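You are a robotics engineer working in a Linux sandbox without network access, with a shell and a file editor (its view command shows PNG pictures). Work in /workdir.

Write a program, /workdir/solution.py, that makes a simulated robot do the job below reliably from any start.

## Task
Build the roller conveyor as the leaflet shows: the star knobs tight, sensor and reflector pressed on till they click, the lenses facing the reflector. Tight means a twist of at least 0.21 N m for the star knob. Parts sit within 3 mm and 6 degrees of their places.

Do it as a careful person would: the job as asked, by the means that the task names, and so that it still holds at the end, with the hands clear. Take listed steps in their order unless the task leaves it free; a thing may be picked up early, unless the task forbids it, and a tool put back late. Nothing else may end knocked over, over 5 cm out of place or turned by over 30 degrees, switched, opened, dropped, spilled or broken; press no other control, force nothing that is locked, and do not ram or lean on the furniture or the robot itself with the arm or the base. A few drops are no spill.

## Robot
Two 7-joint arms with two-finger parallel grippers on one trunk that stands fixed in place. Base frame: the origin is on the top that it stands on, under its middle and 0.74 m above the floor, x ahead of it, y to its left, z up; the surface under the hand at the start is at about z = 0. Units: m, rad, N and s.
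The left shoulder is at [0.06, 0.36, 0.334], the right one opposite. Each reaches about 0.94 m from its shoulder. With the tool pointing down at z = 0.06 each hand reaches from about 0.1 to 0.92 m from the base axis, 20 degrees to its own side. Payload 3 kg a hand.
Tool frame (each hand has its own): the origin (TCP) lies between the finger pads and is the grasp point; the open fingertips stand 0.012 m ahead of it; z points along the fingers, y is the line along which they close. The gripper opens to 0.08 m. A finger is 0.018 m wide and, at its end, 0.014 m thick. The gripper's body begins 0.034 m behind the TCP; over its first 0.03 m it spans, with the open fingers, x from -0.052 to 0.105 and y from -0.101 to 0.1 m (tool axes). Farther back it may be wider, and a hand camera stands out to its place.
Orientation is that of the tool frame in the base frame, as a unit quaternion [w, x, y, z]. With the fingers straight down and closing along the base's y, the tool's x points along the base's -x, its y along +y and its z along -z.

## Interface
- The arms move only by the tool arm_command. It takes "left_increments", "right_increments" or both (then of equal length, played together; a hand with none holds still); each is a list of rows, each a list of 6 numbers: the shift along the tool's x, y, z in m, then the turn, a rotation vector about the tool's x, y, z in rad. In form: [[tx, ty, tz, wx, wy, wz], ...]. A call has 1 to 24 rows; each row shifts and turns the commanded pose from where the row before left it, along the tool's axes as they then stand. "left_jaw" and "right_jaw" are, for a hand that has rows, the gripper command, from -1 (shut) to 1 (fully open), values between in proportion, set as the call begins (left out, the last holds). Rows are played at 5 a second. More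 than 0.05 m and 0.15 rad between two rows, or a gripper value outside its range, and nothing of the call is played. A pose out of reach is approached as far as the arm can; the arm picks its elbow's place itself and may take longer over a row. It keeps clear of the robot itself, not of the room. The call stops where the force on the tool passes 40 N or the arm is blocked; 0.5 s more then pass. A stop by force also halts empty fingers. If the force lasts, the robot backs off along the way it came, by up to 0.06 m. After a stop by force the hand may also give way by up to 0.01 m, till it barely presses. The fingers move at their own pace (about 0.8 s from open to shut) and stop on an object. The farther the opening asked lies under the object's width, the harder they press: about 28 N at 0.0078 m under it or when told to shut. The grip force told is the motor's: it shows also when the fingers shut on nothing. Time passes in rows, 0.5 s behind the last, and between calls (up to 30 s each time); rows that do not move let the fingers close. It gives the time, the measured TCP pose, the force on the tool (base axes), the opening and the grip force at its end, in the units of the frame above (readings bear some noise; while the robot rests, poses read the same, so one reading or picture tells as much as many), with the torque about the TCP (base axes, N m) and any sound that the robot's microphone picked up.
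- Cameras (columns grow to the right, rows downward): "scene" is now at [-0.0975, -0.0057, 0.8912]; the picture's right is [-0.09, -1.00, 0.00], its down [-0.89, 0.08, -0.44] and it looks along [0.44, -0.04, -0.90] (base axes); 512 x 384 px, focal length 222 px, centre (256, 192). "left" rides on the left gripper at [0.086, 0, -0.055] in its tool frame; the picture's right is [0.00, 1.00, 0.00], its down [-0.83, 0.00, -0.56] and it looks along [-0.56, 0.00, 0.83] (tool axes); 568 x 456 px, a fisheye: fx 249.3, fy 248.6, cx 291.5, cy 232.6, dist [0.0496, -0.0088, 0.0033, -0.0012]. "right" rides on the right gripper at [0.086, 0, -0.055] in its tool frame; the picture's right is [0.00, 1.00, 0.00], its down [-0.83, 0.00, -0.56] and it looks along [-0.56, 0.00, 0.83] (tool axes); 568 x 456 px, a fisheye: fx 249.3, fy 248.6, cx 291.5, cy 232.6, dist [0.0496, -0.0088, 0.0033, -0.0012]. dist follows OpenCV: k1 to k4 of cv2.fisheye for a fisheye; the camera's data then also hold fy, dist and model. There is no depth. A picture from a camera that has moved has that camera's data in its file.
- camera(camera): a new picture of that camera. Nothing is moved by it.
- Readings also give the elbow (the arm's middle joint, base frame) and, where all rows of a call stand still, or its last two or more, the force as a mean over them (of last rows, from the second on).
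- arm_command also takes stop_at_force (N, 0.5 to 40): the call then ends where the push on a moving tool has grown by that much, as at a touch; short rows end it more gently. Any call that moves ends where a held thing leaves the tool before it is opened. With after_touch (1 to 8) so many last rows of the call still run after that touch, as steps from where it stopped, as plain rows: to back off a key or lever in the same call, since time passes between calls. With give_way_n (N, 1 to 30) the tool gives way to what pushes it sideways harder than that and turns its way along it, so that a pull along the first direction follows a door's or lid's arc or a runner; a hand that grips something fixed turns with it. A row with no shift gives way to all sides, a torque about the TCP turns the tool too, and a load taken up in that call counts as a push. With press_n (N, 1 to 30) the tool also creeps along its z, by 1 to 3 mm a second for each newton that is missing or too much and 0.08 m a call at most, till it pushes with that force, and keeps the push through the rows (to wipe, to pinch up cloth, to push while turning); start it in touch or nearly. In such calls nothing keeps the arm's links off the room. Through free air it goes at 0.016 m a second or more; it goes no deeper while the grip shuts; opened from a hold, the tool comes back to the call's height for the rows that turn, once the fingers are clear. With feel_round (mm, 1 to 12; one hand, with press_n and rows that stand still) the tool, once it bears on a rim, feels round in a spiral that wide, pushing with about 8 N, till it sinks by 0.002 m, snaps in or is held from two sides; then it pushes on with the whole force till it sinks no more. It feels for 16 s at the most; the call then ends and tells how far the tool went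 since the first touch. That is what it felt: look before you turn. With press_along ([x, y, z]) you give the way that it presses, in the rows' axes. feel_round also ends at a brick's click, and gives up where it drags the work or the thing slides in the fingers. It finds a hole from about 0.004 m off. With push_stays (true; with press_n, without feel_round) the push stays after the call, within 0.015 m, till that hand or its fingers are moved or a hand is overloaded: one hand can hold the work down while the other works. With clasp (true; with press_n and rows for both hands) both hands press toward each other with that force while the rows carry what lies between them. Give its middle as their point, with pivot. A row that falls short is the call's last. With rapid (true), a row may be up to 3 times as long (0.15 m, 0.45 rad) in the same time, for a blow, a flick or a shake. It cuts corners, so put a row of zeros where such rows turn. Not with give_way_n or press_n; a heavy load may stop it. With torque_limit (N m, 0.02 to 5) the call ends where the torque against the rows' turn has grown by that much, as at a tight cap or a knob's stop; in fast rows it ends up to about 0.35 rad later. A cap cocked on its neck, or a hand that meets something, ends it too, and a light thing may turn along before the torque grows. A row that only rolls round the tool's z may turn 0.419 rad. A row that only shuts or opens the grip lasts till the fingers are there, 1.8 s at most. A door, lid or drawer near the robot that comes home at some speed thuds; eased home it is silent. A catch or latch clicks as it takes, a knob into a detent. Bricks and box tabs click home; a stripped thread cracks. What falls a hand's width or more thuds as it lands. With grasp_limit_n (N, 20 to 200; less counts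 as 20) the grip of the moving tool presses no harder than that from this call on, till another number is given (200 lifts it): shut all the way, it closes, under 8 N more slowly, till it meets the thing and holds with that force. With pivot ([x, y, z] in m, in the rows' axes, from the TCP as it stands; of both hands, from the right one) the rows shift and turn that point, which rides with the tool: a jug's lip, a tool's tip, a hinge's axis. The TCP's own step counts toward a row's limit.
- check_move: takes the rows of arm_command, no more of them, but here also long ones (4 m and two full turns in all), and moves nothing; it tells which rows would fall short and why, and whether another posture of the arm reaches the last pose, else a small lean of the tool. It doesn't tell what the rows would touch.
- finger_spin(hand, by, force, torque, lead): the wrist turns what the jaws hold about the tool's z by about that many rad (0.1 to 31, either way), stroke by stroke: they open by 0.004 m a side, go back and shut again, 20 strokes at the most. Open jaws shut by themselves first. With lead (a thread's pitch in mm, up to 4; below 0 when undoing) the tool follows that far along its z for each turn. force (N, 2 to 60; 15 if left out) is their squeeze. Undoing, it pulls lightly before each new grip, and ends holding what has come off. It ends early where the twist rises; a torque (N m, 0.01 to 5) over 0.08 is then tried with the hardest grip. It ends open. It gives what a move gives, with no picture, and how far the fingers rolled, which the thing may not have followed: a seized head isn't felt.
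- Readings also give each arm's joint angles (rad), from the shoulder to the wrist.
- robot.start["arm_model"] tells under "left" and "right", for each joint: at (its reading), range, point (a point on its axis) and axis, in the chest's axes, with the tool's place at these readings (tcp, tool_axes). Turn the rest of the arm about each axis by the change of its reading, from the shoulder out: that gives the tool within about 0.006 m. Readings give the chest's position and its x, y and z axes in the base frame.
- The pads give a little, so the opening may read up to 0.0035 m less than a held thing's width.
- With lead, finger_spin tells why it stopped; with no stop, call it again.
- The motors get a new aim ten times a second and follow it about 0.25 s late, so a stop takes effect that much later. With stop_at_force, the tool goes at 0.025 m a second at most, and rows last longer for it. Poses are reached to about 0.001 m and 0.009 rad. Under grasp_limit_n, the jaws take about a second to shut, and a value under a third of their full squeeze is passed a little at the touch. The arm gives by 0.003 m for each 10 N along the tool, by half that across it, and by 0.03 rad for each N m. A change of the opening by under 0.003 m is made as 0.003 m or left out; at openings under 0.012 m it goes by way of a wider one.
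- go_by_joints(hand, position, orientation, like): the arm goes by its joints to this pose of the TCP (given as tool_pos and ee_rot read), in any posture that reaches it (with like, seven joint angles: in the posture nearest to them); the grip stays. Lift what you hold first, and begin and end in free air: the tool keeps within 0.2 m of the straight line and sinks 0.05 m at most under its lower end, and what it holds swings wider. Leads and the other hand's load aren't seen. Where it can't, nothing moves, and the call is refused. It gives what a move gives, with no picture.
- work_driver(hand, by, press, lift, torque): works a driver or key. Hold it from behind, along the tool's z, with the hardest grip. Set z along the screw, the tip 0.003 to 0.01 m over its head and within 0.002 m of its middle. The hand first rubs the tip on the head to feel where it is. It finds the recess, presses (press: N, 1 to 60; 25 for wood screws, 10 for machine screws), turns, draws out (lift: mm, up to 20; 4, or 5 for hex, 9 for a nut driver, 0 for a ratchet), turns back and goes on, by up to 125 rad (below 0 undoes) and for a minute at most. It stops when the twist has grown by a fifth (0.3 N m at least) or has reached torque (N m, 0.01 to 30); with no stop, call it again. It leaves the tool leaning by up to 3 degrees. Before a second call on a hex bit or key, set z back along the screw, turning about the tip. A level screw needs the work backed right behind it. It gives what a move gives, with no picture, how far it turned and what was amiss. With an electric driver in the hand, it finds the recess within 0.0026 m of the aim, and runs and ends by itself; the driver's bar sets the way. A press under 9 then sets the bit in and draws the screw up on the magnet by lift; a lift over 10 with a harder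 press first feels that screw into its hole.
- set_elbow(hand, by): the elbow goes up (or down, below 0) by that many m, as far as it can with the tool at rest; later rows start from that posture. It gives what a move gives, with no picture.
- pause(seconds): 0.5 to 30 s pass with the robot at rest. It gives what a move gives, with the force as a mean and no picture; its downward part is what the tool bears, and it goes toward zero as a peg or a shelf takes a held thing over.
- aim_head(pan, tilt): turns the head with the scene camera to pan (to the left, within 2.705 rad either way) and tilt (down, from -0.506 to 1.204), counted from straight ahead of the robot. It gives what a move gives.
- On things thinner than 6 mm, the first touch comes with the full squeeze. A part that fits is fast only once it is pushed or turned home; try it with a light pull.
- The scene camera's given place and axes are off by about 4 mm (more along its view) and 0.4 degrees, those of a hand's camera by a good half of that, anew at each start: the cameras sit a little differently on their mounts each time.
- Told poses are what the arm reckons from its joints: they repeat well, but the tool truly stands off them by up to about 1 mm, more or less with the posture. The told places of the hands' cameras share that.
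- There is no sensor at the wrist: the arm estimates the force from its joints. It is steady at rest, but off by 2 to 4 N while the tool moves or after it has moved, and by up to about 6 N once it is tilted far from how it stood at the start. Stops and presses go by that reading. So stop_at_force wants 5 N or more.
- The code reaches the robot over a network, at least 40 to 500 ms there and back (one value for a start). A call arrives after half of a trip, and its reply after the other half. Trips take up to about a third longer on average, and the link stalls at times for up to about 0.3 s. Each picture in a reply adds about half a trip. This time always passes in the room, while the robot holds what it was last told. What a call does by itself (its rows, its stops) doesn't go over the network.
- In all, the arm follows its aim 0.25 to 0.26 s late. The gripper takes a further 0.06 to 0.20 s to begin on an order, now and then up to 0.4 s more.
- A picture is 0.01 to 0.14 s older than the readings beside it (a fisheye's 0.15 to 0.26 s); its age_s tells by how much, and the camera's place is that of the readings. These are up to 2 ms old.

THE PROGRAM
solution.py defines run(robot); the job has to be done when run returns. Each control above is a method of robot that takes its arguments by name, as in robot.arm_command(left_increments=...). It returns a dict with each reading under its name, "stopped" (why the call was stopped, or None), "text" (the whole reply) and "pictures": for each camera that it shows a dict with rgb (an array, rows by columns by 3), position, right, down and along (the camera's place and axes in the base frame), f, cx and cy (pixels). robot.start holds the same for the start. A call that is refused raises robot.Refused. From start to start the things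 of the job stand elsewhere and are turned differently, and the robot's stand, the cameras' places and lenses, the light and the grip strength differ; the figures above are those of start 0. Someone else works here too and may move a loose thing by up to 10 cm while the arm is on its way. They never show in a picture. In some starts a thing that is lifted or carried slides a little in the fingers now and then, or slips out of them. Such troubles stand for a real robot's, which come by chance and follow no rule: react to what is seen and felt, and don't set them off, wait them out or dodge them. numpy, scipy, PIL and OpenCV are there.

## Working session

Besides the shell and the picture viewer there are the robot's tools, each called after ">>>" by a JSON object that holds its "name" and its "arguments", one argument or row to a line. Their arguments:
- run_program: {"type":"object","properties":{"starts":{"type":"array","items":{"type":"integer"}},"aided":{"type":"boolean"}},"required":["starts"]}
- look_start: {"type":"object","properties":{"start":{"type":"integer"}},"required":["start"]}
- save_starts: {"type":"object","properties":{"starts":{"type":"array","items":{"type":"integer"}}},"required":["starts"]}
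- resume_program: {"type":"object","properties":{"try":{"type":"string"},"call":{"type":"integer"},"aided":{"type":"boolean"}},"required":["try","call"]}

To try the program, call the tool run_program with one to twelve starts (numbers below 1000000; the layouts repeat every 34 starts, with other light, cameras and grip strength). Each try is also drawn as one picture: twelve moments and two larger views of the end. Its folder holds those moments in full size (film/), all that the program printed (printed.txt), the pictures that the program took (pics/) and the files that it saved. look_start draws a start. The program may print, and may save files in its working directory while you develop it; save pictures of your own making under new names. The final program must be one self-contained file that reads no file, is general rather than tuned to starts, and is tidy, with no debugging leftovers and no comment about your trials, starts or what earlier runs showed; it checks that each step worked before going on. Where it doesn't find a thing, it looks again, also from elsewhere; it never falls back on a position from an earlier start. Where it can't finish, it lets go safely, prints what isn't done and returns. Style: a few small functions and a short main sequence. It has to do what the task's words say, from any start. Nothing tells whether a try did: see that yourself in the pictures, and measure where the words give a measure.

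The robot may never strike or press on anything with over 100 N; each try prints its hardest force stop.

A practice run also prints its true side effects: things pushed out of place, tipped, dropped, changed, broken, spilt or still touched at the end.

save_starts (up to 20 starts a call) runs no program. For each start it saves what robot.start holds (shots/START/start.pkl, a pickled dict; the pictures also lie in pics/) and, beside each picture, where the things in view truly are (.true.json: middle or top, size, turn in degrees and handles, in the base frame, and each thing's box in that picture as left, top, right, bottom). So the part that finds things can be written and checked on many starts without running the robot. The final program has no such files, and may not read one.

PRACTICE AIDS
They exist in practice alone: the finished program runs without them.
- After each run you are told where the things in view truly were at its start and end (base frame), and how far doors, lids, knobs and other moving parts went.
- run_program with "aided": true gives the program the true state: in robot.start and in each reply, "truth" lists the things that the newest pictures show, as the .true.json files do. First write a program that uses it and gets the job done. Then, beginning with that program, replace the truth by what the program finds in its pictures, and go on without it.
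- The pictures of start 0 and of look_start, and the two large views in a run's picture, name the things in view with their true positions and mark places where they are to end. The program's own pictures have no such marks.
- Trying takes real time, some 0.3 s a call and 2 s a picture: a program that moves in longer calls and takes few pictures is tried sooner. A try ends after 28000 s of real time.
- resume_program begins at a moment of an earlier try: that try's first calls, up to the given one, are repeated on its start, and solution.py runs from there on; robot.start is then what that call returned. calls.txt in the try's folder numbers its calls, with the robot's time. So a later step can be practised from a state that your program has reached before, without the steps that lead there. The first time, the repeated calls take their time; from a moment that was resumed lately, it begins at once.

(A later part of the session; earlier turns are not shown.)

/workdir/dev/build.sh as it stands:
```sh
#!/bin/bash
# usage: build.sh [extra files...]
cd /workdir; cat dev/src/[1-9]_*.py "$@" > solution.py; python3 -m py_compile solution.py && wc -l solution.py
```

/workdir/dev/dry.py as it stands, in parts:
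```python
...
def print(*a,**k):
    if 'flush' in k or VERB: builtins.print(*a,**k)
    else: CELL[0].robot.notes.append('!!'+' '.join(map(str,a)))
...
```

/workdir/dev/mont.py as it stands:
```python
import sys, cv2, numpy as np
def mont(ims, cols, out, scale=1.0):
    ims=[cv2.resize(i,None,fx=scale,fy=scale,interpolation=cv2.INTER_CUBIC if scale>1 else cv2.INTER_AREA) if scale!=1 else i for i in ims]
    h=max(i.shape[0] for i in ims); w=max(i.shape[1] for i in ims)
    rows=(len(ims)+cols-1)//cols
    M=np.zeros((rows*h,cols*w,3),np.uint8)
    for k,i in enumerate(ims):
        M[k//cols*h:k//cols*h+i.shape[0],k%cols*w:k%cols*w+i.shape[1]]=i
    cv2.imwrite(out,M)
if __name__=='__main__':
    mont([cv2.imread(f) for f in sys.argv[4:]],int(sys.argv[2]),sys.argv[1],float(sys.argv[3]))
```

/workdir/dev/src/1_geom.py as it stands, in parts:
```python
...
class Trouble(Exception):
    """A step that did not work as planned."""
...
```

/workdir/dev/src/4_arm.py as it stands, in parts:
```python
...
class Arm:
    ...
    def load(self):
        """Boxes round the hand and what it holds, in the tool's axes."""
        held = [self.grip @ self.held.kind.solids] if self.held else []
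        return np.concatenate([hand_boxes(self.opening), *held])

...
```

>>> {"name": "run_program", "arguments": {
  "starts": [340,341,342,343,344,345,346,347,348,349,350,351]
}}

```text
start 340: the program ran to its end; ended at 1502 s after 762 calls; force stops 0; side effects: none; picture: runs/039_start340/film.png
truly, at the start (base frame, m): drive roller middle [0.452, 0.284, 0.02], turned -62.0 degrees; steel roller middle [0.412, 0.262, 0.02], turned -62.0 degrees; steel roller middle [0.493, 0.306, 0.02], turned -62.0 degrees; steel roller middle [0.533, 0.328, 0.02], turned -62.0 degrees; steel roller middle [0.436, -0.38, 0.02], turned -90.0 degrees; steel roller middle [0.482, -0.38, 0.02], turned -90.0 degrees; steel roller middle [0.528, -0.38, 0.02], turned -90.0 degrees; side guide middle [0.165, 0.005, 0.008], turned -86.0 degrees; side guide middle [0.237, -0.037, 0.008], turned -83.0 degrees; end stop middle [0.207, -0.309, 0.023], turned 12.0 degrees; star knob middle [0.314, 0.236, 0.012], turned -71.0 degrees; star knob middle [0.33, -0.26, 0.011], turned -60.0 degrees; star knob middle [0.315, 0.163, 0.012], turned -60.0 degrees; star knob middle [0.282, -0.39, 0.012], turned -113.0 degrees; light sensor middle [0.333, -0.354, 0.018], turned -112.0 degrees; reflector middle [0.176, 0.26, 0.018], turned -100.0 degrees
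truly, at the end (base frame, m): drive roller middle [0.407, 0.113, 0.052], turned 180.0 degrees; steel roller middle [0.407, 0.065, 0.052], turned 0.0 degrees; steel roller middle [0.407, -0.175, 0.052], turned -180.0 degrees; steel roller middle [0.407, -0.127, 0.052], turned 0.0 degrees; steel roller middle [0.408, 0.017, 0.052], turned 0.0 degrees; steel roller middle [0.407, -0.03, 0.052], turned 0.0 degrees; steel roller middle [0.408, -0.078, 0.052], turned 180.0 degrees; side guide middle [0.331, -0.03, 0.068], turned 90.0 degrees; side guide middle [0.483, -0.032, 0.068], turned -90.0 degrees; end stop middle [0.407, -0.235, 0.059], turned 90.0 degrees; star knob middle [0.483, 0.089, 0.087], turned -163.0 degrees; star knob middle [0.483, -0.151, 0.087], turned -151.0 degrees; star knob middle [0.331, 0.089, 0.087], turned 149.0 degrees; star knob middle [0.331, -0.151, 0.087], turned 24.0 degrees; light sensor middle [0.483, -0.203, 0.078], turned -90.0 degrees; reflector middle [0.331, -0.203, 0.078], turned -90.0 degrees

start 341: the program ran to its end; ended at 2513 s after 1142 calls; force stops 0; side effects: none; picture: runs/039_start341/film.png
truly, at the start (base frame, m): drive roller middle [0.429, 0.39, 0.02], turned -81.0 degrees; steel roller middle [0.384, 0.383, 0.02], turned -81.0 degrees; steel roller middle [0.474, 0.398, 0.02], turned -81.0 degrees; steel roller middle [0.52, 0.405, 0.02], turned -81.0 degrees; steel roller middle [0.345, -0.265, 0.02], turned -96.0 degrees; steel roller middle [0.39, -0.27, 0.02], turned -96.0 degrees; steel roller middle [0.436, -0.275, 0.02], turned -96.0 degrees; side guide middle [0.198, 0.117, 0.008], turned -85.0 degrees; side guide middle [0.265, 0.043, 0.008], turned -91.0 degrees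; end stop middle [0.12, -0.177, 0.023], turned -15.0 degrees; star knob middle [0.234, 0.355, 0.012], turned -80.0 degrees; star knob middle [0.212, -0.1, 0.012], turned -79.0 degrees; star knob middle [0.349, 0.266, 0.012], turned -100.0 degrees; star knob middle [0.224, -0.162, 0.012], turned -56.0 degrees; light sensor middle [0.192, -0.267, 0.018], turned -126.0 degrees; reflector middle [0.306, 0.388, 0.018], turned -80.0 degrees
truly, at the end (base frame, m): drive roller middle [0.407, 0.213, 0.052], turned 0.0 degrees; steel roller middle [0.407, 0.165, 0.052], turned 180.0 degrees; steel roller middle [0.407, 0.117, 0.052], turned 0.0 degrees; steel roller middle [0.408, 0.069, 0.052], turned 0.0 degrees; steel roller middle [0.407, -0.075, 0.052], turned 0.0 degrees; steel roller middle [0.408, -0.027, 0.052], turned 0.0 degrees; steel roller middle [0.406, 0.021, 0.052], turned -180.0 degrees; side guide middle [0.483, 0.07, 0.068], turned -90.0 degrees; side guide middle [0.33, 0.068, 0.068], turned -90.0 degrees; end stop middle [0.12, -0.177, 0.023], turned -15.0 degrees; star knob middle [0.483, -0.051, 0.087], turned -155.0 degrees; star knob middle [0.483, 0.189, 0.087], turned -102.0 degrees; star knob middle [0.331, 0.189, 0.087], turned 23.0 degrees; light sensor middle [0.192, -0.267, 0.018], turned -126.0 degrees; reflector middle [0.306, 0.388, 0.018], turned -80.0 degrees
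star knob 3: the star knob has left its stud
star knob 4: no loose star knob is to be seen
star knob 4: no hand gets at the star knob
star knob 4: no loose star knob is to be seen
star knob 4: no loose star knob is to be seen
star knob 4: no loose star knob is to be seen
star knob 4: no hand gets at the star knob
star knob 4: no loose star knob is to be seen
Stopped: gave up on the star knob 4. Not done: star knob 4, light sensor, reflector, end stop.

start 342: the program ran to its end; ended at 1298 s after 696 calls; force stops 0; side effects: none; picture: runs/039_start342/film.png
truly, at the start (base frame, m): drive roller middle [0.395, 0.389, 0.02], turned -84.0 degrees; steel roller middle [0.349, 0.384, 0.02], turned -84.0 degrees; steel roller middle [0.44, 0.394, 0.02], turned -84.0 degrees; steel roller middle [0.486, 0.399, 0.02], turned -84.0 degrees; steel roller middle [0.464, -0.316, 0.02], turned -66.0 degrees; steel roller middle [0.506, -0.297, 0.02], turned -66.0 degrees; steel roller middle [0.548, -0.279, 0.02], turned -66.0 degrees; side guide middle [0.205, 0.085, 0.008], turned -87.0 degrees; side guide middle [0.26, 0.077, 0.008], turned -89.0 degrees; end stop middle [0.187, -0.199, 0.023], turned 18.0 degrees; star knob middle [0.177, 0.308, 0.012], turned -120.0 degrees; star knob middle [0.388, -0.153, 0.012], turned -98.0 degrees; star knob middle [0.321, 0.257, 0.012], turned -102.0 degrees; star knob middle [0.279, -0.24, 0.012], turned -109.0 degrees; light sensor middle [0.365, -0.216, 0.018], turned -78.0 degrees; reflector middle [0.258, 0.359, 0.018], turned -69.0 degrees
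truly, at the end (base frame, m): drive roller middle [0.408, 0.213, 0.052], turned 180.0 degrees; steel roller middle [0.407, 0.165, 0.052], turned -180.0 degrees; steel roller middle [0.407, -0.027, 0.052], turned -180.0 degrees; steel roller middle [0.408, -0.075, 0.052], turned -180.0 degrees; steel roller middle [0.407, 0.021, 0.052], turned 0.0 degrees; steel roller middle [0.408, 0.069, 0.052], turned -180.0 degrees; steel roller middle [0.408, 0.117, 0.052], turned 0.0 degrees; side guide middle [0.482, 0.069, 0.068], turned 90.0 degrees; side guide middle [0.331, 0.068, 0.068], turned 90.0 degrees; end stop middle [0.408, -0.135, 0.059], turned 90.0 degrees; star knob middle [0.483, -0.051, 0.087], turned 83.0 degrees; star knob middle [0.331, 0.189, 0.087], turned 87.0 degrees; star knob middle [0.331, -0.051, 0.087], turned 77.0 degrees; star knob middle [0.483, 0.189, 0.087], turned -150.0 degrees; light sensor middle [0.483, -0.103, 0.078], turned -90.0 degrees; reflector middle [0.331, -0.103, 0.078], turned -90.0 degrees

start 343: the program ran to its end; ended at 1086 s after 665 calls; force stops 0; side effects: none; picture: runs/039_start343/film.png
truly, at the start (base frame, m): drive roller middle [0.521, 0.396, 0.02], turned -119.0 degrees; steel roller middle [0.481, 0.419, 0.02], turned -119.0 degrees; steel roller middle [0.561, 0.374, 0.02], turned -119.0 degrees; steel roller middle [0.602, 0.352, 0.02], turned -119.0 degrees; steel roller middle [0.353, -0.228, 0.02], turned -89.0 degrees; steel roller middle [0.399, -0.226, 0.02], turned -89.0 degrees; steel roller middle [0.445, -0.225, 0.02], turned -89.0 degrees; side guide middle [0.189, 0.027, 0.008], turned -93.0 degrees; side guide middle [0.266, 0.026, 0.008], turned -84.0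 degrees; end stop middle [0.102, -0.165, 0.023], turned 23.0 degrees; star knob middle [0.195, 0.333, 0.012], turned -87.0 degrees; star knob middle [0.247, -0.164, 0.012], turned -90.0 degrees; star knob middle [0.3, 0.289, 0.012], turned -86.0 degrees; star knob middle [0.286, -0.225, 0.012], turned -91.0 degrees; light sensor middle [0.243, -0.219, 0.018], turned -65.0 degrees; reflector middle [0.353, 0.434, 0.018], turned -114.0 degrees
truly, at the end (base frame, m): drive roller middle [0.407, 0.213, 0.052], turned -180.0 degrees; steel roller middle [0.407, 0.165, 0.052], turned -180.0 degrees; steel roller middle [0.407, 0.069, 0.052], turned -180.0 degrees; steel roller middle [0.407, 0.117, 0.052], turned -180.0 degrees; steel roller middle [0.408, -0.075, 0.052], turned 180.0 degrees; steel roller middle [0.408, -0.026, 0.052], turned -180.0 degrees; steel roller middle [0.408, 0.021, 0.052], turned -180.0 degrees; side guide middle [0.483, 0.069, 0.068], turned 90.0 degrees; side guide middle [0.33, 0.07, 0.068], turned -90.0 degrees; end stop middle [0.408, -0.135, 0.059], turned -90.0 degrees; star knob middle [0.331, -0.051, 0.087], turned -42.0 degrees; star knob middle [0.483, 0.189, 0.087], turned -157.0 degrees; star knob middle [0.331, 0.189, 0.087], turned -96.0 degrees; star knob middle [0.483, -0.051, 0.087], turned -156.0 degrees; light sensor middle [0.483, -0.103, 0.078], turned -90.0 degrees; reflector middle [0.331, -0.103, 0.078], turned -90.0 degrees

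start 344: the program ran to its end; ended at 1219 s after 709 calls; force stops 0; side effects: none; picture: runs/039_start344/film.png
truly, at the start (base frame, m): drive roller middle [0.417, 0.39, 0.02], turned -63.0 degrees; steel roller middle [0.376, 0.369, 0.02], turned -63.0 degrees; steel roller middle [0.458, 0.411, 0.02], turned -63.0 degrees; steel roller middle [0.499, 0.432, 0.02], turned -63.0 degrees; steel roller middle [0.414, -0.287, 0.02], turned -72.0 degrees; steel roller middle [0.457, -0.272, 0.02], turned -72.0 degrees; steel roller middle [0.501, -0.257, 0.02], turned -72.0 degrees; side guide middle [0.184, 0.117, 0.008], turned -87.0 degrees; side guide middle [0.234, 0.079, 0.008], turned -88.0 degrees; end stop middle [0.173, -0.221, 0.023], turned -34.0 degrees; star knob middle [0.22, 0.352, 0.012], turned -98.0 degrees; star knob middle [0.401, 0.137, 0.012], turned -100.0 degrees; star knob middle [0.209, -0.12, 0.012], turned -119.0 degrees; light sensor middle [0.323, -0.337, 0.018], turned -95.0 degrees; reflector middle [0.234, 0.305, 0.018], turned -123.0 degrees; roller holder middle [0.437, 0.401, 0.011], turned -63.0 degrees
truly, at the end (base frame, m): drive roller middle [0.408, 0.213, 0.052], turned 0.0 degrees; steel roller middle [0.407, 0.165, 0.052], turned 180.0 degrees; steel roller middle [0.408, -0.027, 0.052], turned 180.0 degrees; steel roller middle [0.408, -0.075, 0.052], turned 0.0 degrees; steel roller middle [0.408, 0.117, 0.052], turned -180.0 degrees; steel roller middle [0.407, 0.021, 0.052], turned 180.0 degrees; steel roller middle [0.407, 0.069, 0.052], turned 0.0 degrees; side guide middle [0.483, 0.07, 0.068], turned -90.0 degrees; side guide middle [0.331, 0.069, 0.068], turned 90.0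 degrees; end stop middle [0.406, -0.136, 0.059], turned 90.0 degrees; star knob middle [0.331, -0.051, 0.087], turned 82.0 degrees; star knob middle [0.483, -0.051, 0.087], turned -157.0 degrees; star knob middle [0.483, 0.189, 0.087], turned -30.0 degrees; star knob middle [0.331, 0.189, 0.087], turned -97.0 degrees; light sensor middle [0.483, -0.103, 0.078], turned -91.0 degrees; reflector middle [0.331, -0.103, 0.078], turned -90.0 degrees
steel roller 1: the left hand was held up: stopped in row 4 (left hand): the held thing left the tool; the commanded pose is now the measured one

start 345: the program ran to its end; ended at 1223 s after 736 calls; force stops 0; side effects: none; picture: runs/039_start345/film.png
truly, at the start (base frame, m): drive roller middle [0.441, 0.267, 0.02], turned -97.0 degrees; steel roller middle [0.395, 0.273, 0.02], turned -97.0 degrees; steel roller middle [0.487, 0.262, 0.02], turned -97.0 degrees; steel roller middle [0.532, 0.256, 0.02], turned -97.0 degrees; steel roller middle [0.358, -0.399, 0.02], turned -90.0 degrees; steel roller middle [0.404, -0.399, 0.02], turned -90.0 degrees; steel roller middle [0.45, -0.399, 0.02], turned -90.0 degrees; side guide middle [0.189, -0.065, 0.008], turned -78.0 degrees; side guide middle [0.275, -0.07, 0.008], turned -88.0 degrees; end stop middle [0.206, -0.314, 0.023], turned 6.0 degrees; star knob middle [0.176, 0.193, 0.012], turned -112.0 degrees; star knob middle [0.257, -0.256, 0.012], turned -75.0 degrees; star knob middle [0.278, 0.201, 0.012], turned -61.0 degrees; star knob middle [0.284, -0.336, 0.012], turned -68.0 degrees; light sensor middle [0.281, -0.403, 0.018], turned -104.0 degrees; reflector middle [0.214, 0.283, 0.018], turned -83.0 degrees
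truly, at the end (base frame, m): drive roller middle [0.407, 0.113, 0.052], turned 180.0 degrees; steel roller middle [0.407, 0.065, 0.052], turned -180.0 degrees; steel roller middle [0.408, 0.017, 0.052], turned 0.0 degrees; steel roller middle [0.408, -0.031, 0.052], turned 0.0 degrees; steel roller middle [0.407, -0.175, 0.052], turned 0.0 degrees; steel roller middle [0.407, -0.127, 0.052], turned 0.0 degrees; steel roller middle [0.407, -0.078, 0.052], turned 0.0 degrees; side guide middle [0.483, -0.032, 0.068], turned 90.0 degrees; side guide middle [0.331, -0.032, 0.068], turned -90.0 degrees; end stop middle [0.408, -0.235, 0.059], turned 90.0 degrees; star knob middle [0.483, 0.089, 0.087], turned 141.0 degrees; star knob middle [0.483, -0.151, 0.087], turned 76.0 degrees; star knob middle [0.331, 0.089, 0.087], turned -99.0 degrees; star knob middle [0.331, -0.151, 0.087], turned -71.0 degrees; light sensor middle [0.483, -0.203, 0.078], turned -90.0 degrees; reflector middle [0.331, -0.203, 0.078], turned -90.0 degrees
star knob 1: the star knob is no longer where it was

start 346: the program ran to its end; ended at 1460 s after 798 calls; force stops 0; side effects: none; picture: runs/039_start346/film.png
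truly, at the start (base frame, m): drive roller middle [0.415, 0.436, 0.02], turned -90.0 degrees; steel roller middle [0.369, 0.436, 0.02], turned -90.0 degrees; steel roller middle [0.461, 0.436, 0.02], turned -90.0 degrees; steel roller middle [0.507, 0.436, 0.02], turned -90.0 degrees; steel roller middle [0.401, -0.141, 0.02], turned -113.0 degrees; steel roller middle [0.443, -0.159, 0.02], turned -113.0 degrees; steel roller middle [0.485, -0.177, 0.02], turned -113.0 degrees; side guide middle [0.2, 0.229, 0.008], turned -87.0 degrees; side guide middle [0.261, 0.156, 0.008], turned -96.0 degrees; end stop middle [0.147, -0.008, 0.023], turned -3.0 degrees; star knob middle [0.266, 0.427, 0.012], turned -117.0 degrees; star knob middle [0.26, -0.048, 0.012], turned -79.0 degrees; star knob middle [0.307, 0.351, 0.012], turned -86.0 degrees; star knob middle [0.251, -0.13, 0.012], turned -76.0 degrees; light sensor middle [0.181, -0.134, 0.018], turned -127.0 degrees; reflector middle [0.231, 0.512, 0.018], turned -60.0 degrees
truly, at the end (base frame, m): drive roller middle [0.407, 0.313, 0.052], turned -180.0 degrees; steel roller middle [0.407, 0.265, 0.052], turned -180.0 degrees; steel roller middle [0.406, 0.169, 0.052], turned 0.0 degrees; steel roller middle [0.406, 0.217, 0.052], turned -180.0 degrees; steel roller middle [0.407, 0.121, 0.052], turned 180.0 degrees; steel roller middle [0.407, 0.074, 0.052], turned 0.0 degrees; steel roller middle [0.407, 0.025, 0.052], turned -180.0 degrees; side guide middle [0.482, 0.17, 0.068], turned 90.0 degrees; side guide middle [0.331, 0.17, 0.068], turned -90.0 degrees; end stop middle [0.408, -0.035, 0.059], turned -90.0 degrees; star knob middle [0.483, 0.049, 0.087], turned 5.0 degrees; star knob middle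 [0.331, 0.289, 0.087], turned 137.0 degrees; star knob middle [0.331, 0.049, 0.087], turned 80.0 degrees; star knob middle [0.483, 0.289, 0.087], turned 24.0 degrees; light sensor middle [0.483, -0.003, 0.078], turned -90.0 degrees; reflector middle [0.331, -0.003, 0.078], turned -90.0 degrees
far side guide: the side guide does not go in
star knob 1: the star knob is no longer where it was

start 347: the program ran to its end; ended at 1386 s after 670 calls; force stops 0; side effects: none; picture: runs/039_start347/film.png
truly, at the start (base frame, m): drive roller middle [0.413, 0.367, 0.02], turned -74.0 degrees; steel roller middle [0.369, 0.354, 0.02], turned -74.0 degrees; steel roller middle [0.458, 0.38, 0.02], turned -74.0 degrees; steel roller middle [0.502, 0.392, 0.02], turned -74.0 degrees; steel roller middle [0.435, -0.223, 0.02], turned -108.0 degrees; steel roller middle [0.478, -0.237, 0.02], turned -108.0 degrees; steel roller middle [0.522, -0.251, 0.02], turned -108.0 degrees; side guide middle [0.16, 0.057, 0.008], turned -73.0 degrees; side guide middle [0.25, 0.077, 0.008], turned -93.0 degrees; end stop middle [0.233, -0.234, 0.023], turned -6.0 degrees; star knob middle [0.243, 0.349, 0.012], turned -98.0 degrees; star knob middle [0.31, -0.165, 0.012], turned -102.0 degrees; star knob middle [0.367, 0.149, 0.012], turned -92.0 degrees; star knob middle [0.176, -0.203, 0.012], turned -120.0 degrees; light sensor middle [0.284, -0.31, 0.018], turned -111.0 degrees; reflector middle [0.275, 0.283, 0.018], turned -53.0 degrees
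truly, at the end (base frame, m): drive roller middle [0.407, 0.213, 0.052], turned -180.0 degrees; steel roller middle [0.408, 0.021, 0.052], turned -180.0 degrees; steel roller middle [0.408, 0.165, 0.052], turned 180.0 degrees; steel roller middle [0.407, 0.117, 0.052], turned 0.0 degrees; steel roller middle [0.408, -0.075, 0.052], turned -180.0 degrees; steel roller middle [0.407, -0.027, 0.052], turned -180.0 degrees; steel roller middle [0.408, 0.069, 0.052], turned -180.0 degrees; side guide middle [0.332, 0.069, 0.068], turned 90.0 degrees; side guide middle [0.483, 0.069, 0.068], turned -90.0 degrees; end stop middle [0.408, -0.135, 0.059], turned 90.0 degrees; star knob middle [0.331, -0.051, 0.087], turned 27.0 degrees; star knob middle [0.483, -0.051, 0.087], turned -161.0 degrees; star knob middle [0.483, 0.189, 0.087], turned -161.0 degrees; star knob middle [0.331, 0.189, 0.087], turned -35.0 degrees; light sensor middle [0.483, -0.103, 0.078], turned -90.0 degrees; reflector middle [0.331, -0.103, 0.078], turned -90.0 degrees

start 348: the program ran to its end; ended at 1540 s after 770 calls; force stops 0; side effects: none; picture: runs/039_start348/film.png
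truly, at the start (base frame, m): drive roller middle [0.514, 0.389, 0.02], turned -105.0 degrees; steel roller middle [0.47, 0.401, 0.02], turned -105.0 degrees; steel roller middle [0.559, 0.378, 0.02], turned -105.0 degrees; steel roller middle [0.603, 0.366, 0.02], turned -105.0 degrees; steel roller middle [0.483, -0.258, 0.02], turned -120.0 degrees; steel roller middle [0.523, -0.281, 0.02], turned -120.0 degrees; steel roller middle [0.563, -0.304, 0.02], turned -120.0 degrees; side guide middle [0.191, 0.095, 0.008], turned -77.0 degrees; side guide middle [0.261, 0.047, 0.008], turned -90.0 degrees; end stop middle [0.212, -0.228, 0.023], turned -3.0 degrees; star knob middle [0.346, 0.339, 0.012], turned -113.0 degrees; star knob middle [0.307, -0.153, 0.012], turned -88.0 degrees; star knob middle [0.274, 0.262, 0.012], turned -90.0 degrees; star knob middle [0.395, -0.197, 0.012], turned -94.0 degrees; light sensor middle [0.397, -0.347, 0.018], turned -116.0 degrees; reflector middle [0.287, 0.433, 0.018], turned -63.0 degrees
truly, at the end (base frame, m): drive roller middle [0.407, 0.213, 0.052], turned 0.0 degrees; steel roller middle [0.407, 0.165, 0.052], turned -180.0 degrees; steel roller middle [0.408, -0.027, 0.052], turned 180.0 degrees; steel roller middle [0.407, -0.075, 0.052], turned -180.0 degrees; steel roller middle [0.407, 0.069, 0.052], turned 180.0 degrees; steel roller middle [0.408, 0.021, 0.052], turned -180.0 degrees; steel roller middle [0.408, 0.117, 0.052], turned -180.0 degrees; side guide middle [0.483, 0.068, 0.068], turned -90.0 degrees; side guide middle [0.33, 0.068, 0.068], turned -90.0 degrees; end stop middle [0.408, -0.134, 0.059], turned 90.0 degrees; star knob middle [0.483, -0.051, 0.087], turned 81.0 degrees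; star knob middle [0.331, -0.051, 0.087], turned 18.0 degrees; star knob middle [0.331, 0.189, 0.087], turned 135.0 degrees; star knob middle [0.483, 0.189, 0.087], turned 138.0 degrees; light sensor middle [0.483, -0.103, 0.078], turned -90.0 degrees; reflector middle [0.331, -0.103, 0.078], turned -90.0 degrees
drive roller: the left hand was held up: stopped in row 10 (left hand): the held thing left the tool; the commanded pose is now the measured one
drive roller: the left hand was held up: stopped in row 4 (left hand): the held thing left the tool; the commanded pose is now the measured one

start 349: the program ran to its end; ended at 1387 s after 741 calls; force stops 0; side effects: none; picture: runs/039_start349/film.png
truly, at the start (base frame, m): drive roller middle [0.424, 0.298, 0.02], turned -77.0 degrees; steel roller middle [0.379, 0.288, 0.02], turned -77.0 degrees; steel roller middle [0.469, 0.308, 0.02], turned -77.0 degrees; steel roller middle [0.514, 0.318, 0.02], turned -77.0 degrees; steel roller middle [0.349, -0.324, 0.02], turned -89.0 degrees; steel roller middle [0.395, -0.323, 0.02], turned -89.0 degrees; steel roller middle [0.441, -0.322, 0.02], turned -89.0 degrees; side guide middle [0.208, -0.064, 0.008], turned -93.0 degrees; side guide middle [0.286, -0.03, 0.008], turned -94.0 degrees; end stop middle [0.153, -0.226, 0.023], turned 3.0 degrees; star knob middle [0.217, 0.131, 0.012], turned -118.0 degrees; star knob middle [0.274, -0.225, 0.012], turned -56.0 degrees; star knob middle [0.381, 0.039, 0.012], turned -97.0 degrees; star knob middle [0.226, -0.313, 0.012], turned -70.0 degrees; light sensor middle [0.279, -0.443, 0.018], turned -126.0 degrees; reflector middle [0.188, 0.271, 0.018], turned -120.0 degrees
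truly, at the end (base frame, m): drive roller middle [0.407, 0.113, 0.052], turned 0.0 degrees; steel roller middle [0.407, 0.065, 0.052], turned 180.0 degrees; steel roller middle [0.407, -0.031, 0.052], turned 0.0 degrees; steel roller middle [0.407, 0.017, 0.052], turned 0.0 degrees; steel roller middle [0.407, -0.175, 0.052], turned 0.0 degrees; steel roller middle [0.407, -0.127, 0.052], turned -180.0 degrees; steel roller middle [0.407, -0.079, 0.052], turned 0.0 degrees; side guide middle [0.483, -0.032, 0.068], turned -90.0 degrees; side guide middle [0.332, -0.031, 0.068], turned -90.0 degrees; end stop middle [0.408, -0.235, 0.059], turned 90.0 degrees; star knob middle [0.331, 0.089, 0.087], turned 86.0 degrees; star knob middle [0.483, -0.151, 0.087], turned 78.0 degrees; star knob middle [0.483, 0.089, 0.087], turned 150.0 degrees; star knob middle [0.331, -0.151, 0.087], turned 20.0 degrees; light sensor middle [0.483, -0.203, 0.078], turned -89.0 degrees; reflector middle [0.331, -0.203, 0.078], turned -91.0 degrees
far side guide: the right hand was held up: stopped in row 4 (right hand): the held thing left the tool; the commanded pose is now the measured one

start 350: the program ran to its end; ended at 1220 s after 651 calls; force stops 0; side effects: none; picture: runs/039_start350/film.png
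truly, at the start (base frame, m): drive roller middle [0.466, 0.386, 0.02], turned -89.0 degrees; steel roller middle [0.42, 0.386, 0.02], turned -89.0 degrees; steel roller middle [0.512, 0.387, 0.02], turned -89.0 degrees; steel roller middle [0.558, 0.387, 0.02], turned -89.0 degrees; steel roller middle [0.378, -0.295, 0.02], turned -84.0 degrees; steel roller middle [0.424, -0.29, 0.02], turned -84.0 degrees; steel roller middle [0.469, -0.285, 0.02], turned -84.0 degrees; side guide middle [0.221, -0.003, 0.008], turned -91.0 degrees; side guide middle [0.283, 0.071, 0.008], turned -96.0 degrees; end stop middle [0.131, -0.13, 0.023], turned 15.0 degrees; star knob middle [0.187, 0.291, 0.012], turned -117.0 degrees; star knob middle [0.38, -0.165, 0.012], turned -108.0 degrees; star knob middle [0.362, 0.281, 0.012], turned -102.0 degrees; star knob middle [0.217, -0.202, 0.012], turned -67.0 degrees; light sensor middle [0.288, -0.284, 0.018], turned -113.0 degrees; reflector middle [0.252, 0.439, 0.018], turned -82.0 degrees
truly, at the end (base frame, m): drive roller middle [0.407, 0.213, 0.052], turned 180.0 degrees; steel roller middle [0.407, 0.165, 0.052], turned 0.0 degrees; steel roller middle [0.408, 0.117, 0.052], turned 180.0 degrees; steel roller middle [0.408, 0.069, 0.052], turned 0.0 degrees; steel roller middle [0.408, -0.075, 0.052], turned 0.0 degrees; steel roller middle [0.407, -0.027, 0.052], turned 0.0 degrees; steel roller middle [0.408, 0.022, 0.052], turned 0.0 degrees; side guide middle [0.482, 0.068, 0.068], turned 90.0 degrees; side guide middle [0.331, 0.07, 0.068], turned -90.0 degrees; end stop middle [0.407, -0.135, 0.059], turned -90.0 degrees; star knob middle [0.331, -0.051, 0.087], turned 30.0 degrees; star knob middle [0.331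, 0.189, 0.087], turned 80.0 degrees; star knob middle [0.483, -0.051, 0.087], turned -33.0 degrees; star knob middle [0.483, 0.189, 0.087], turned -44.0 degrees; light sensor middle [0.483, -0.103, 0.078], turned -90.0 degrees; reflector middle [0.331, -0.103, 0.078], turned -90.0 degrees

start 351: the program ran to its end; ended at 1274 s after 728 calls; force stops 0; side effects: none; picture: runs/039_start351/film.png
truly, at the start (base frame, m): drive roller middle [0.524, 0.474, 0.02], turned -82.0 degrees; steel roller middle [0.479, 0.468, 0.02], turned -82.0 degrees; steel roller middle [0.57, 0.481, 0.02], turned -82.0 degrees; steel roller middle [0.615, 0.488, 0.02], turned -82.0 degrees; steel roller middle [0.348, -0.157, 0.02], turned -80.0 degrees; steel roller middle [0.393, -0.149, 0.02], turned -80.0 degrees; steel roller middle [0.438, -0.141, 0.02], turned -80.0 degrees; side guide middle [0.167, 0.145, 0.008], turned -110.0 degrees; side guide middle [0.279, 0.169, 0.008], turned -90.0 degrees; end stop middle [0.188, -0.14, 0.023], turned 19.0 degrees; star knob middle [0.334, 0.384, 0.012], turned -90.0 degrees; star knob middle [0.257, -0.058, 0.012], turned -118.0 degrees; star knob middle [0.222, 0.356, 0.012], turned -69.0 degrees; star knob middle [0.277, -0.123, 0.012], turned -75.0 degrees; light sensor middle [0.288, -0.249, 0.018], turned -100.0 degrees; reflector middle [0.219, 0.492, 0.018], turned -65.0 degrees
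truly, at the end (base frame, m): drive roller middle [0.407, 0.313, 0.052], turned 0.0 degrees; steel roller middle [0.407, 0.265, 0.052], turned 0.0 degrees; steel roller middle [0.406, 0.073, 0.052], turned -180.0 degrees; steel roller middle [0.407, 0.025, 0.052], turned 0.0 degrees; steel roller middle [0.407, 0.121, 0.052], turned -180.0 degrees; steel roller middle [0.407, 0.169, 0.052], turned 0.0 degrees; steel roller middle [0.407, 0.217, 0.052], turned 0.0 degrees; side guide middle [0.483, 0.169, 0.068], turned 90.0 degrees; side guide middle [0.332, 0.168, 0.068], turned -90.0 degrees; end stop middle [0.407, -0.035, 0.059], turned -90.0 degrees; star knob middle [0.483, 0.049, 0.087], turned -41.0 degrees; star knob middle [0.483, 0.289, 0.087], turned 17.0 degrees; star knob middle [0.331, 0.049, 0.087], turned 85.0 degrees; star knob middle [0.331, 0.289, 0.087], turned 139.0 degrees; light sensor middle [0.483, -0.003, 0.078], turned -90.0 degrees; reflector middle [0.331, -0.003, 0.078], turned -90.0 degrees
steel roller 5: no hand gets at the steel roller
steel roller 5: no hand gets at the steel roller
steel roller 5: no hand gets at the steel roller
```

```bash
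cd /workdir; ls runs/039_start341; ls runs/039_start341/pics | wc -l; head -3 runs/039_start341/calls.txt; ls runs/039_start341/pics | sed -n '170,200p' | tr '\n' ' '; cat dev/crop.py
```

```text
calls.txt
film
film.png
pics
printed.txt
solution.py
436
1 1.7 s arm_command
2 5.6 s arm_command
3 5.9 s check_move
148_left.png 153_left.json 153_left.png 163_right.json 163_right.png 165_right.json 165_right.png 170_right.json 170_right.png 173_right.json 173_right.png 176_right.json 176_right.png 180_right.json 180_right.png 183_right.json 183_right.png 190_right.json 190_right.png 192_right.json 192_right.png 197_right.json 197_right.png 203_right.json 203_right.png 205_right.json 205_right.png 210_right.json 210_right.png 216_right.json 216_right.png """crop.py out cols x0 x1 y0 y1 scale dir looks... : montage of crops of numbered looks"""
import sys,glob,os,cv2,numpy as np
sys.path.insert(0,'/workdir/dev')
from mont import mont
cols=int(sys.argv[1]); x0,x1,y0,y1=map(int,sys.argv[2].split(',')); sc=float(sys.argv[3]); ims=[]
for a in sys.argv[4:]:
    if not a.lstrip('-').isdigit():
        files=sorted((f for f in glob.glob(a+'/pics/*.png') if not os.path.basename(f).startswith('000')),key=lambda f:int(os.path.basename(f).split('_')[0])); continue
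    im=cv2.imread(files[int(a)])[y0:y1,x0:x1]
    im=cv2.resize((255*(im/255.)**0.7).astype(np.uint8),None,fx=sc,fy=sc,interpolation=cv2.INTER_CUBIC if sc>1 else cv2.INTER_AREA)
    cv2.putText(im,a,(3,14),0,.5,(255,0,255),1); ims.append(im)
mont(ims,cols,'/workdir/v/a.png')
```

View /workdir/runs/039_start341/film.png

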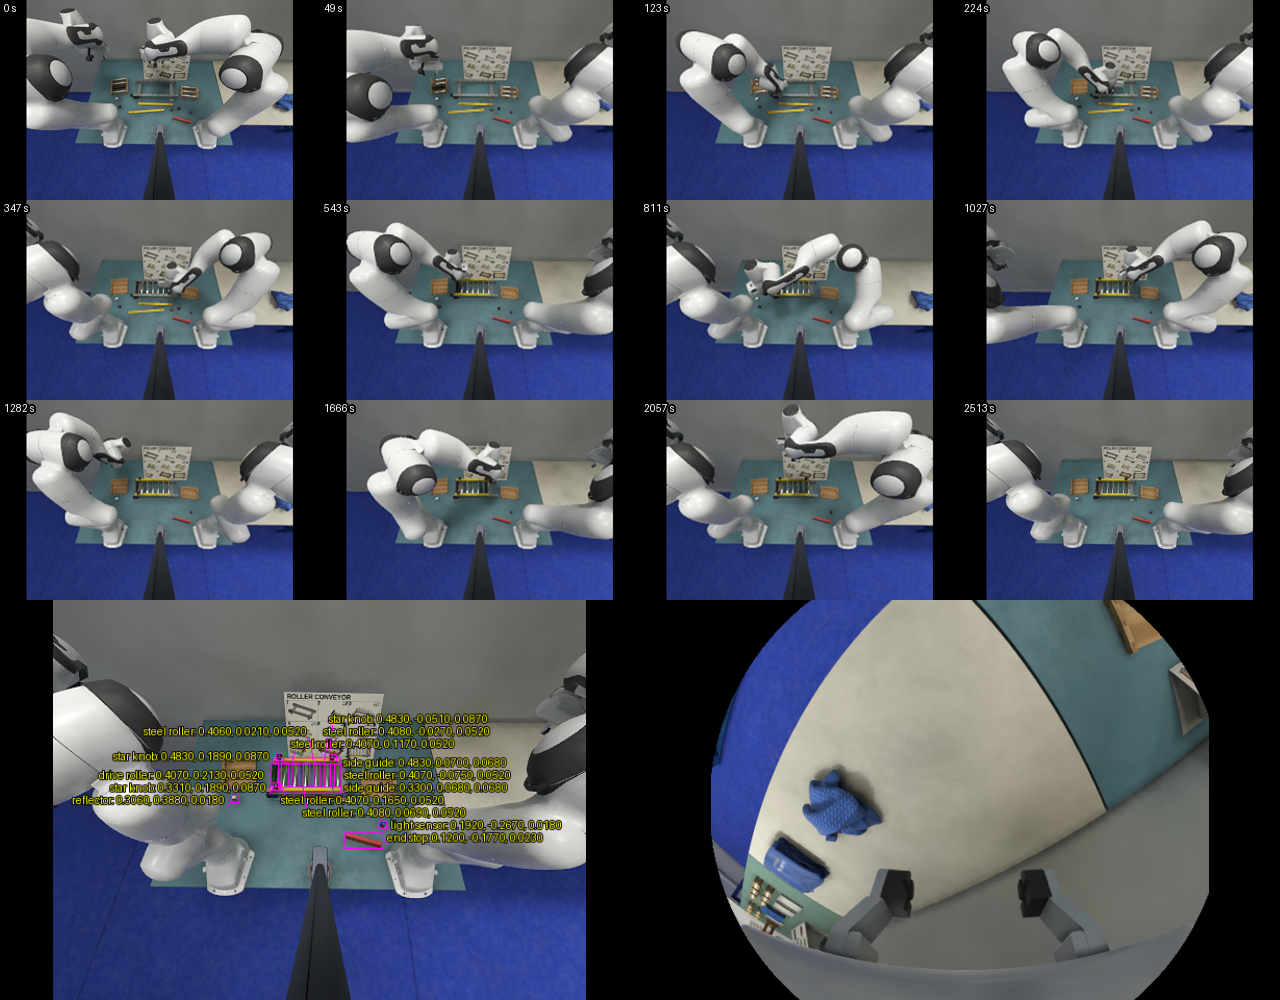

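```bash
cd /workdir; python3 - <<'E'
import glob,os,json
d='runs/039_start341'
calls={int(l.split()[0]):l.split() for l in open(d+'/calls.txt')}
files=sorted((f for f in glob.glob(d+'/pics/*.json') if not os.path.basename(f).startswith('000')),key=lambda f:int(os.path.basename(f).split('_')[0]))
for i,f in enumerate(files):
    n=int(os.path.basename(f).split('_')[0])
    if 420<n<640:
        j=json.load(open(f)); print(i,n,calls.get(n,[0,0])[1],os.path.basename(f)[4:5],[round(x*1000) for x in j['position']],end=' | ')
E
```

```text
78 442 880.7 l [252, 156, 205] | 79 505 1037.1 l [365, 181, 144] | 80 507 1039.1 l [364, 182, 101] | 81 511 1047.5 l [364, 182, 133] | 82 517 1056.7 l [401, -81, 188] | 83 519 1059.7 l [402, -81, 176] | 84 532 1091.6 l [384, 290, 364] | 85 535 1094.6 l [423, -30, 324] | 86 542 1105.7 r [381, -351, 365] | 87 545 1111.7 r [421, -30, 324] | 88 548 1114.2 r [400, 42, 403] | 89 551 1116.5 r [395, 14, 199] | 90 555 1123.9 r [394, -117, 199] | 91 561 1132.2 r [239, 349, 152] | 92 573 1163.1 r [177, 267, 151] | 93 582 1174.9 l [309, 442, 151] | 94 589 1186.1 l [251, 344, 180] | 95 613 1257.4 l [162, 456, 221] | 96 622 1271.1 r [188, 260, 181] | 97 631 1288.6 l [309, 372, 182] | 98 634 1292.2 l [246, 455, 182] | 99 637 1298.7 l [246, 290, 182] | 
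```

```bash
cd /workdir; sed -n '517,533p' runs/039_start341/calls.txt | tr '\n' ';'; python3 dev/crop.py 3 100,480,40,380 1.1 runs/039_start341 81 82 83 87 89 90
```

```text
517 1056.7 s go_by_joints;518 1057.1 s check_move;519 1059.7 s arm_command;520 1060.1 s camera;521 1061.6 s check_move;522 1064.2 s arm_command;523 1067.9 s go_by_joints;524 1068.2 s check_move;525 1069.5 s arm_command;526 1073.6 s go_by_joints;527 1074.0 s check_move;528 1075.6 s arm_command;529 1076.0 s camera;530 1087.4 s check_move;531 1089.0 s arm_command;532 1091.6 s go_by_joints;533 1092.0 s check_move;
```

View /workdir/v/a.png

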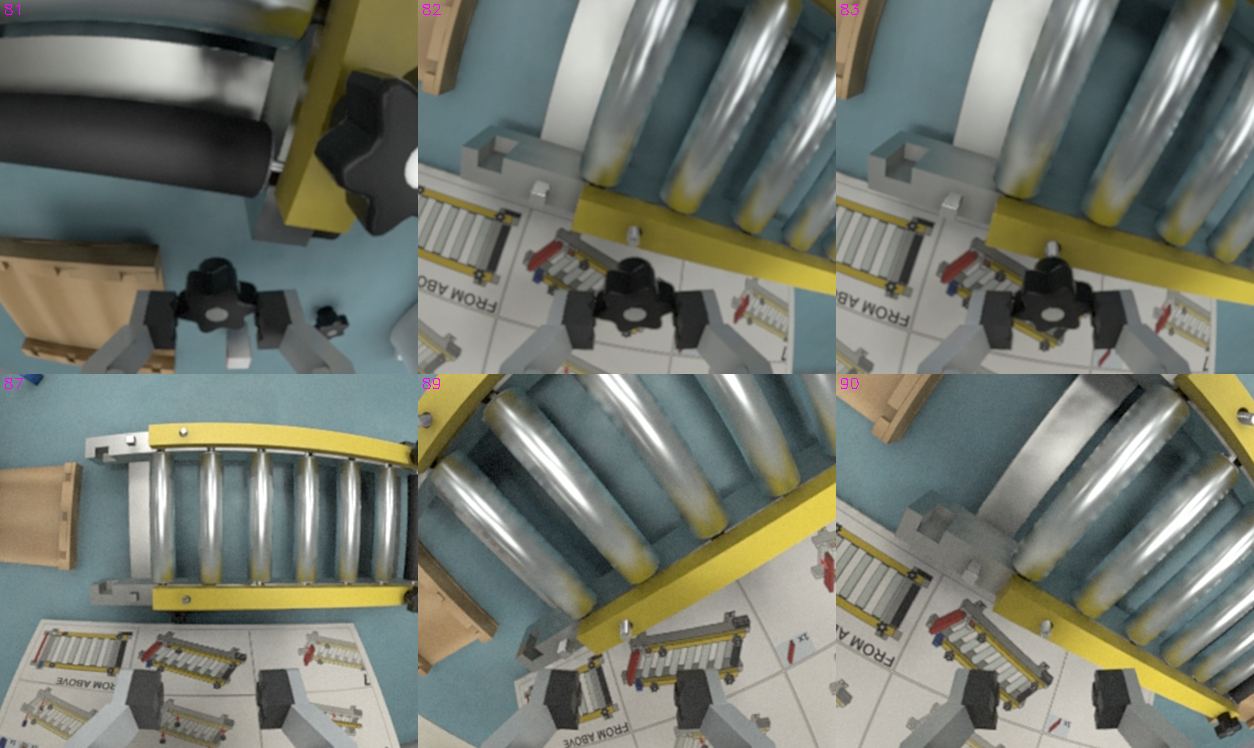

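```bash
cd /workdir; cat runs/039_start341/pics/519_left.json | head -c 700; echo; python3 - <<'E'
d='runs/039_start341'
L=[l.split() for l in open(d+'/calls.txt')]
cams=[l for l in L if l[3]=='camera']
a,b=int(cams[82][0]),int(cams[84][0])
print(a,b); print('; '.join(f'{l[0]} {l[1]} {l[3][:9]}' for l in L[a-2:a+18]))
E
cat > /tmp/copy.txt <<'E'
E
cp solution.py dev/final_a.py; dev/build.sh dev/debug.py
```

```text
{"position": [0.4015, -0.0808, 0.1758], "right": [-0.3409, 0.9401, 0.0028], "down": [0.7788, 0.2808, 0.5608], "along": [0.5265, 0.1933, -0.8279], "f": 249.3, "cx": 291.5, "cy": 232.6, "fy": 248.6, "dist": [0.0496, -0.0088, 0.0033, -0.0012], "model": "fisheye", "age_s": 0.183}
466 481
465 937.6 arm_comma; 466 938.0 camera; 467 939.7 arm_comma; 468 940.1 camera; 469 942.7 arm_comma; 470 944.2 arm_comma; 471 945.7 arm_comma; 472 947.1 arm_comma; 473 950.3 arm_comma; 474 952.0 arm_comma; 475 954.6 arm_comma; 476 956.1 arm_comma; 477 957.8 arm_comma; 478 959.1 arm_comma; 479 959.4 check_mov; 480 963.3 arm_comma; 481 963.6 camera; 482 964.1 check_mov; 483 967.6 arm_comma; 484 967.9 camera
1945 solution.py
```

```bash
cd /workdir; cat > dev/m_stop.py <<'E'

SEEN = []
_pr = print
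def print(*a):
    SEEN.append(a); _pr(*a)
_inst = install
def install(cell, step):
    if SEEN or step.name == 'star knob 4': raise Trouble('enough')
    _inst(cell, step)
E
dev/build.sh dev/debug.py dev/m_stop.py
```

```text
1954 solution.py
```

>>> {"name": "run_program", "arguments": {
  "starts": [341,346,351],
  "aided": true
}}

```text
start 341: the program ran to its end; ended at 1055 s after 532 calls; force stops 0; side effects: none; picture: runs/040_start341/film.png
truly, at the start (base frame, m): drive roller middle [0.429, 0.39, 0.02], turned -81.0 degrees; steel roller middle [0.384, 0.383, 0.02], turned -81.0 degrees; steel roller middle [0.474, 0.398, 0.02], turned -81.0 degrees; steel roller middle [0.52, 0.405, 0.02], turned -81.0 degrees; steel roller middle [0.345, -0.265, 0.02], turned -96.0 degrees; steel roller middle [0.39, -0.27, 0.02], turned -96.0 degrees; steel roller middle [0.436, -0.275, 0.02], turned -96.0 degrees; side guide middle [0.198, 0.117, 0.008], turned -85.0 degrees; side guide middle [0.265, 0.043, 0.008], turned -91.0 degrees; end stop middle [0.12, -0.177, 0.023], turned -15.0 degrees; star knob middle [0.234, 0.355, 0.012], turned -80.0 degrees; star knob middle [0.212, -0.1, 0.012], turned -79.0 degrees; star knob middle [0.349, 0.266, 0.012], turned -100.0 degrees; star knob middle [0.224, -0.162, 0.012], turned -56.0 degrees; light sensor middle [0.192, -0.267, 0.018], turned -126.0 degrees; reflector middle [0.306, 0.388, 0.018], turned -80.0 degrees
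truly, at the end (base frame, m): drive roller middle [0.407, 0.213, 0.052], turned 0.0 degrees; steel roller middle [0.407, 0.165, 0.052], turned 180.0 degrees; steel roller middle [0.406, 0.117, 0.052], turned -180.0 degrees; steel roller middle [0.406, 0.069, 0.052], turned 180.0 degrees; steel roller middle [0.407, -0.075, 0.052], turned 0.0 degrees; steel roller middle [0.407, -0.027, 0.052], turned 0.0 degrees; steel roller middle [0.408, 0.022, 0.052], turned -180.0 degrees; side guide middle [0.483, 0.068, 0.068], turned -90.0 degrees; side guide middle [0.33, 0.07, 0.068], turned -90.0 degrees; end stop middle [0.12, -0.177, 0.023], turned -15.0 degrees; star knob middle [0.234, 0.355, 0.012], turned -80.0 degrees; star knob middle [0.483, 0.189, 0.087], turned 88.0 degrees; star knob middle [0.483, -0.051, 0.087], turned 124.0 degrees; star knob middle [0.331, 0.189, 0.087], turned 31.0 degrees; light sensor middle [0.192, -0.267, 0.018], turned -126.0 degrees; reflector middle [0.306, 0.388, 0.018], turned -80.0 degrees
Stopped: enough. Not done: star knob 4, light sensor, reflector, end stop.

start 346: the program ran to its end; ended at 824 s after 501 calls; force stops 0; side effects: none; picture: runs/040_start346/film.png
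truly, at the start (base frame, m): drive roller middle [0.415, 0.436, 0.02], turned -90.0 degrees; steel roller middle [0.369, 0.436, 0.02], turned -90.0 degrees; steel roller middle [0.461, 0.436, 0.02], turned -90.0 degrees; steel roller middle [0.507, 0.436, 0.02], turned -90.0 degrees; steel roller middle [0.401, -0.141, 0.02], turned -113.0 degrees; steel roller middle [0.443, -0.159, 0.02], turned -113.0 degrees; steel roller middle [0.485, -0.177, 0.02], turned -113.0 degrees; side guide middle [0.2, 0.229, 0.008], turned -87.0 degrees; side guide middle [0.261, 0.156, 0.008], turned -96.0 degrees; end stop middle [0.147, -0.008, 0.023], turned -3.0 degrees; star knob middle [0.266, 0.427, 0.012], turned -117.0 degrees; star knob middle [0.26, -0.048, 0.012], turned -79.0 degrees; star knob middle [0.307, 0.351, 0.012], turned -86.0 degrees; star knob middle [0.251, -0.13, 0.012], turned -76.0 degrees; light sensor middle [0.181, -0.134, 0.018], turned -127.0 degrees; reflector middle [0.231, 0.512, 0.018], turned -60.0 degrees
truly, at the end (base frame, m): drive roller middle [0.407, 0.314, 0.052], turned 0.0 degrees; steel roller middle [0.407, 0.265, 0.052], turned -180.0 degrees; steel roller middle [0.408, 0.169, 0.052], turned -180.0 degrees; steel roller middle [0.407, 0.217, 0.052], turned -180.0 degrees; steel roller middle [0.408, 0.121, 0.052], turned 0.0 degrees; steel roller middle [0.407, 0.074, 0.052], turned 0.0 degrees; steel roller middle [0.407, 0.025, 0.052], turned -180.0 degrees; side guide middle [0.483, 0.17, 0.068], turned -90.0 degrees; side guide middle [0.33, 0.169, 0.068], turned -90.0 degrees; end stop middle [0.147, -0.008, 0.023], turned -3.0 degrees; star knob middle [0.483, 0.049, 0.087], turned -97.0 degrees; star knob middle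 [0.483, 0.289, 0.087], turned -157.0 degrees; star knob middle [0.307, 0.351, 0.012], turned -86.0 degrees; star knob middle [0.331, 0.289, 0.087], turned -154.0 degrees; light sensor middle [0.181, -0.134, 0.018], turned -127.0 degrees
Stopped: enough. Not done: star knob 4, light sensor, reflector, end stop.

start 351: the program ran to its end; ended at 772 s after 457 calls; force stops 0; side effects: none; picture: runs/040_start351/film.png
truly, at the start (base frame, m): drive roller middle [0.524, 0.474, 0.02], turned -82.0 degrees; steel roller middle [0.479, 0.468, 0.02], turned -82.0 degrees; steel roller middle [0.57, 0.481, 0.02], turned -82.0 degrees; steel roller middle [0.615, 0.488, 0.02], turned -82.0 degrees; steel roller middle [0.348, -0.157, 0.02], turned -80.0 degrees; steel roller middle [0.393, -0.149, 0.02], turned -80.0 degrees; steel roller middle [0.438, -0.141, 0.02], turned -80.0 degrees; side guide middle [0.167, 0.145, 0.008], turned -110.0 degrees; side guide middle [0.279, 0.169, 0.008], turned -90.0 degrees; end stop middle [0.188, -0.14, 0.023], turned 19.0 degrees; star knob middle [0.334, 0.384, 0.012], turned -90.0 degrees; star knob middle [0.257, -0.058, 0.012], turned -118.0 degrees; star knob middle [0.222, 0.356, 0.012], turned -69.0 degrees; star knob middle [0.277, -0.123, 0.012], turned -75.0 degrees; light sensor middle [0.288, -0.249, 0.018], turned -100.0 degrees; reflector middle [0.219, 0.492, 0.018], turned -65.0 degrees
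truly, at the end (base frame, m): drive roller middle [0.407, 0.313, 0.052], turned 180.0 degrees; steel roller middle [0.407, 0.265, 0.052], turned 180.0 degrees; steel roller middle [0.408, 0.169, 0.052], turned -180.0 degrees; steel roller middle [0.408, 0.121, 0.052], turned -180.0 degrees; steel roller middle [0.408, 0.025, 0.052], turned 180.0 degrees; steel roller middle [0.407, 0.073, 0.052], turned 180.0 degrees; steel roller middle [0.407, 0.217, 0.052], turned 0.0 degrees; side guide middle [0.483, 0.169, 0.068], turned 90.0 degrees; side guide middle [0.332, 0.17, 0.068], turned -90.0 degrees; end stop middle [0.188, -0.14, 0.023], turned 19.0 degrees; star knob middle [0.334, 0.384, 0.012], turned -90.0 degrees; star knob middle [0.483, 0.289, 0.087], turned 20.0 degrees; star knob middle [0.331, 0.289, 0.087], turned 11.0 degrees; light sensor middle [0.288, -0.249, 0.018], turned -100.0 degrees
star knob 2: the star knob is no longer where it was
Stopped: enough. Not done: star knob 3, star knob 4, light sensor, reflector, end stop.
```

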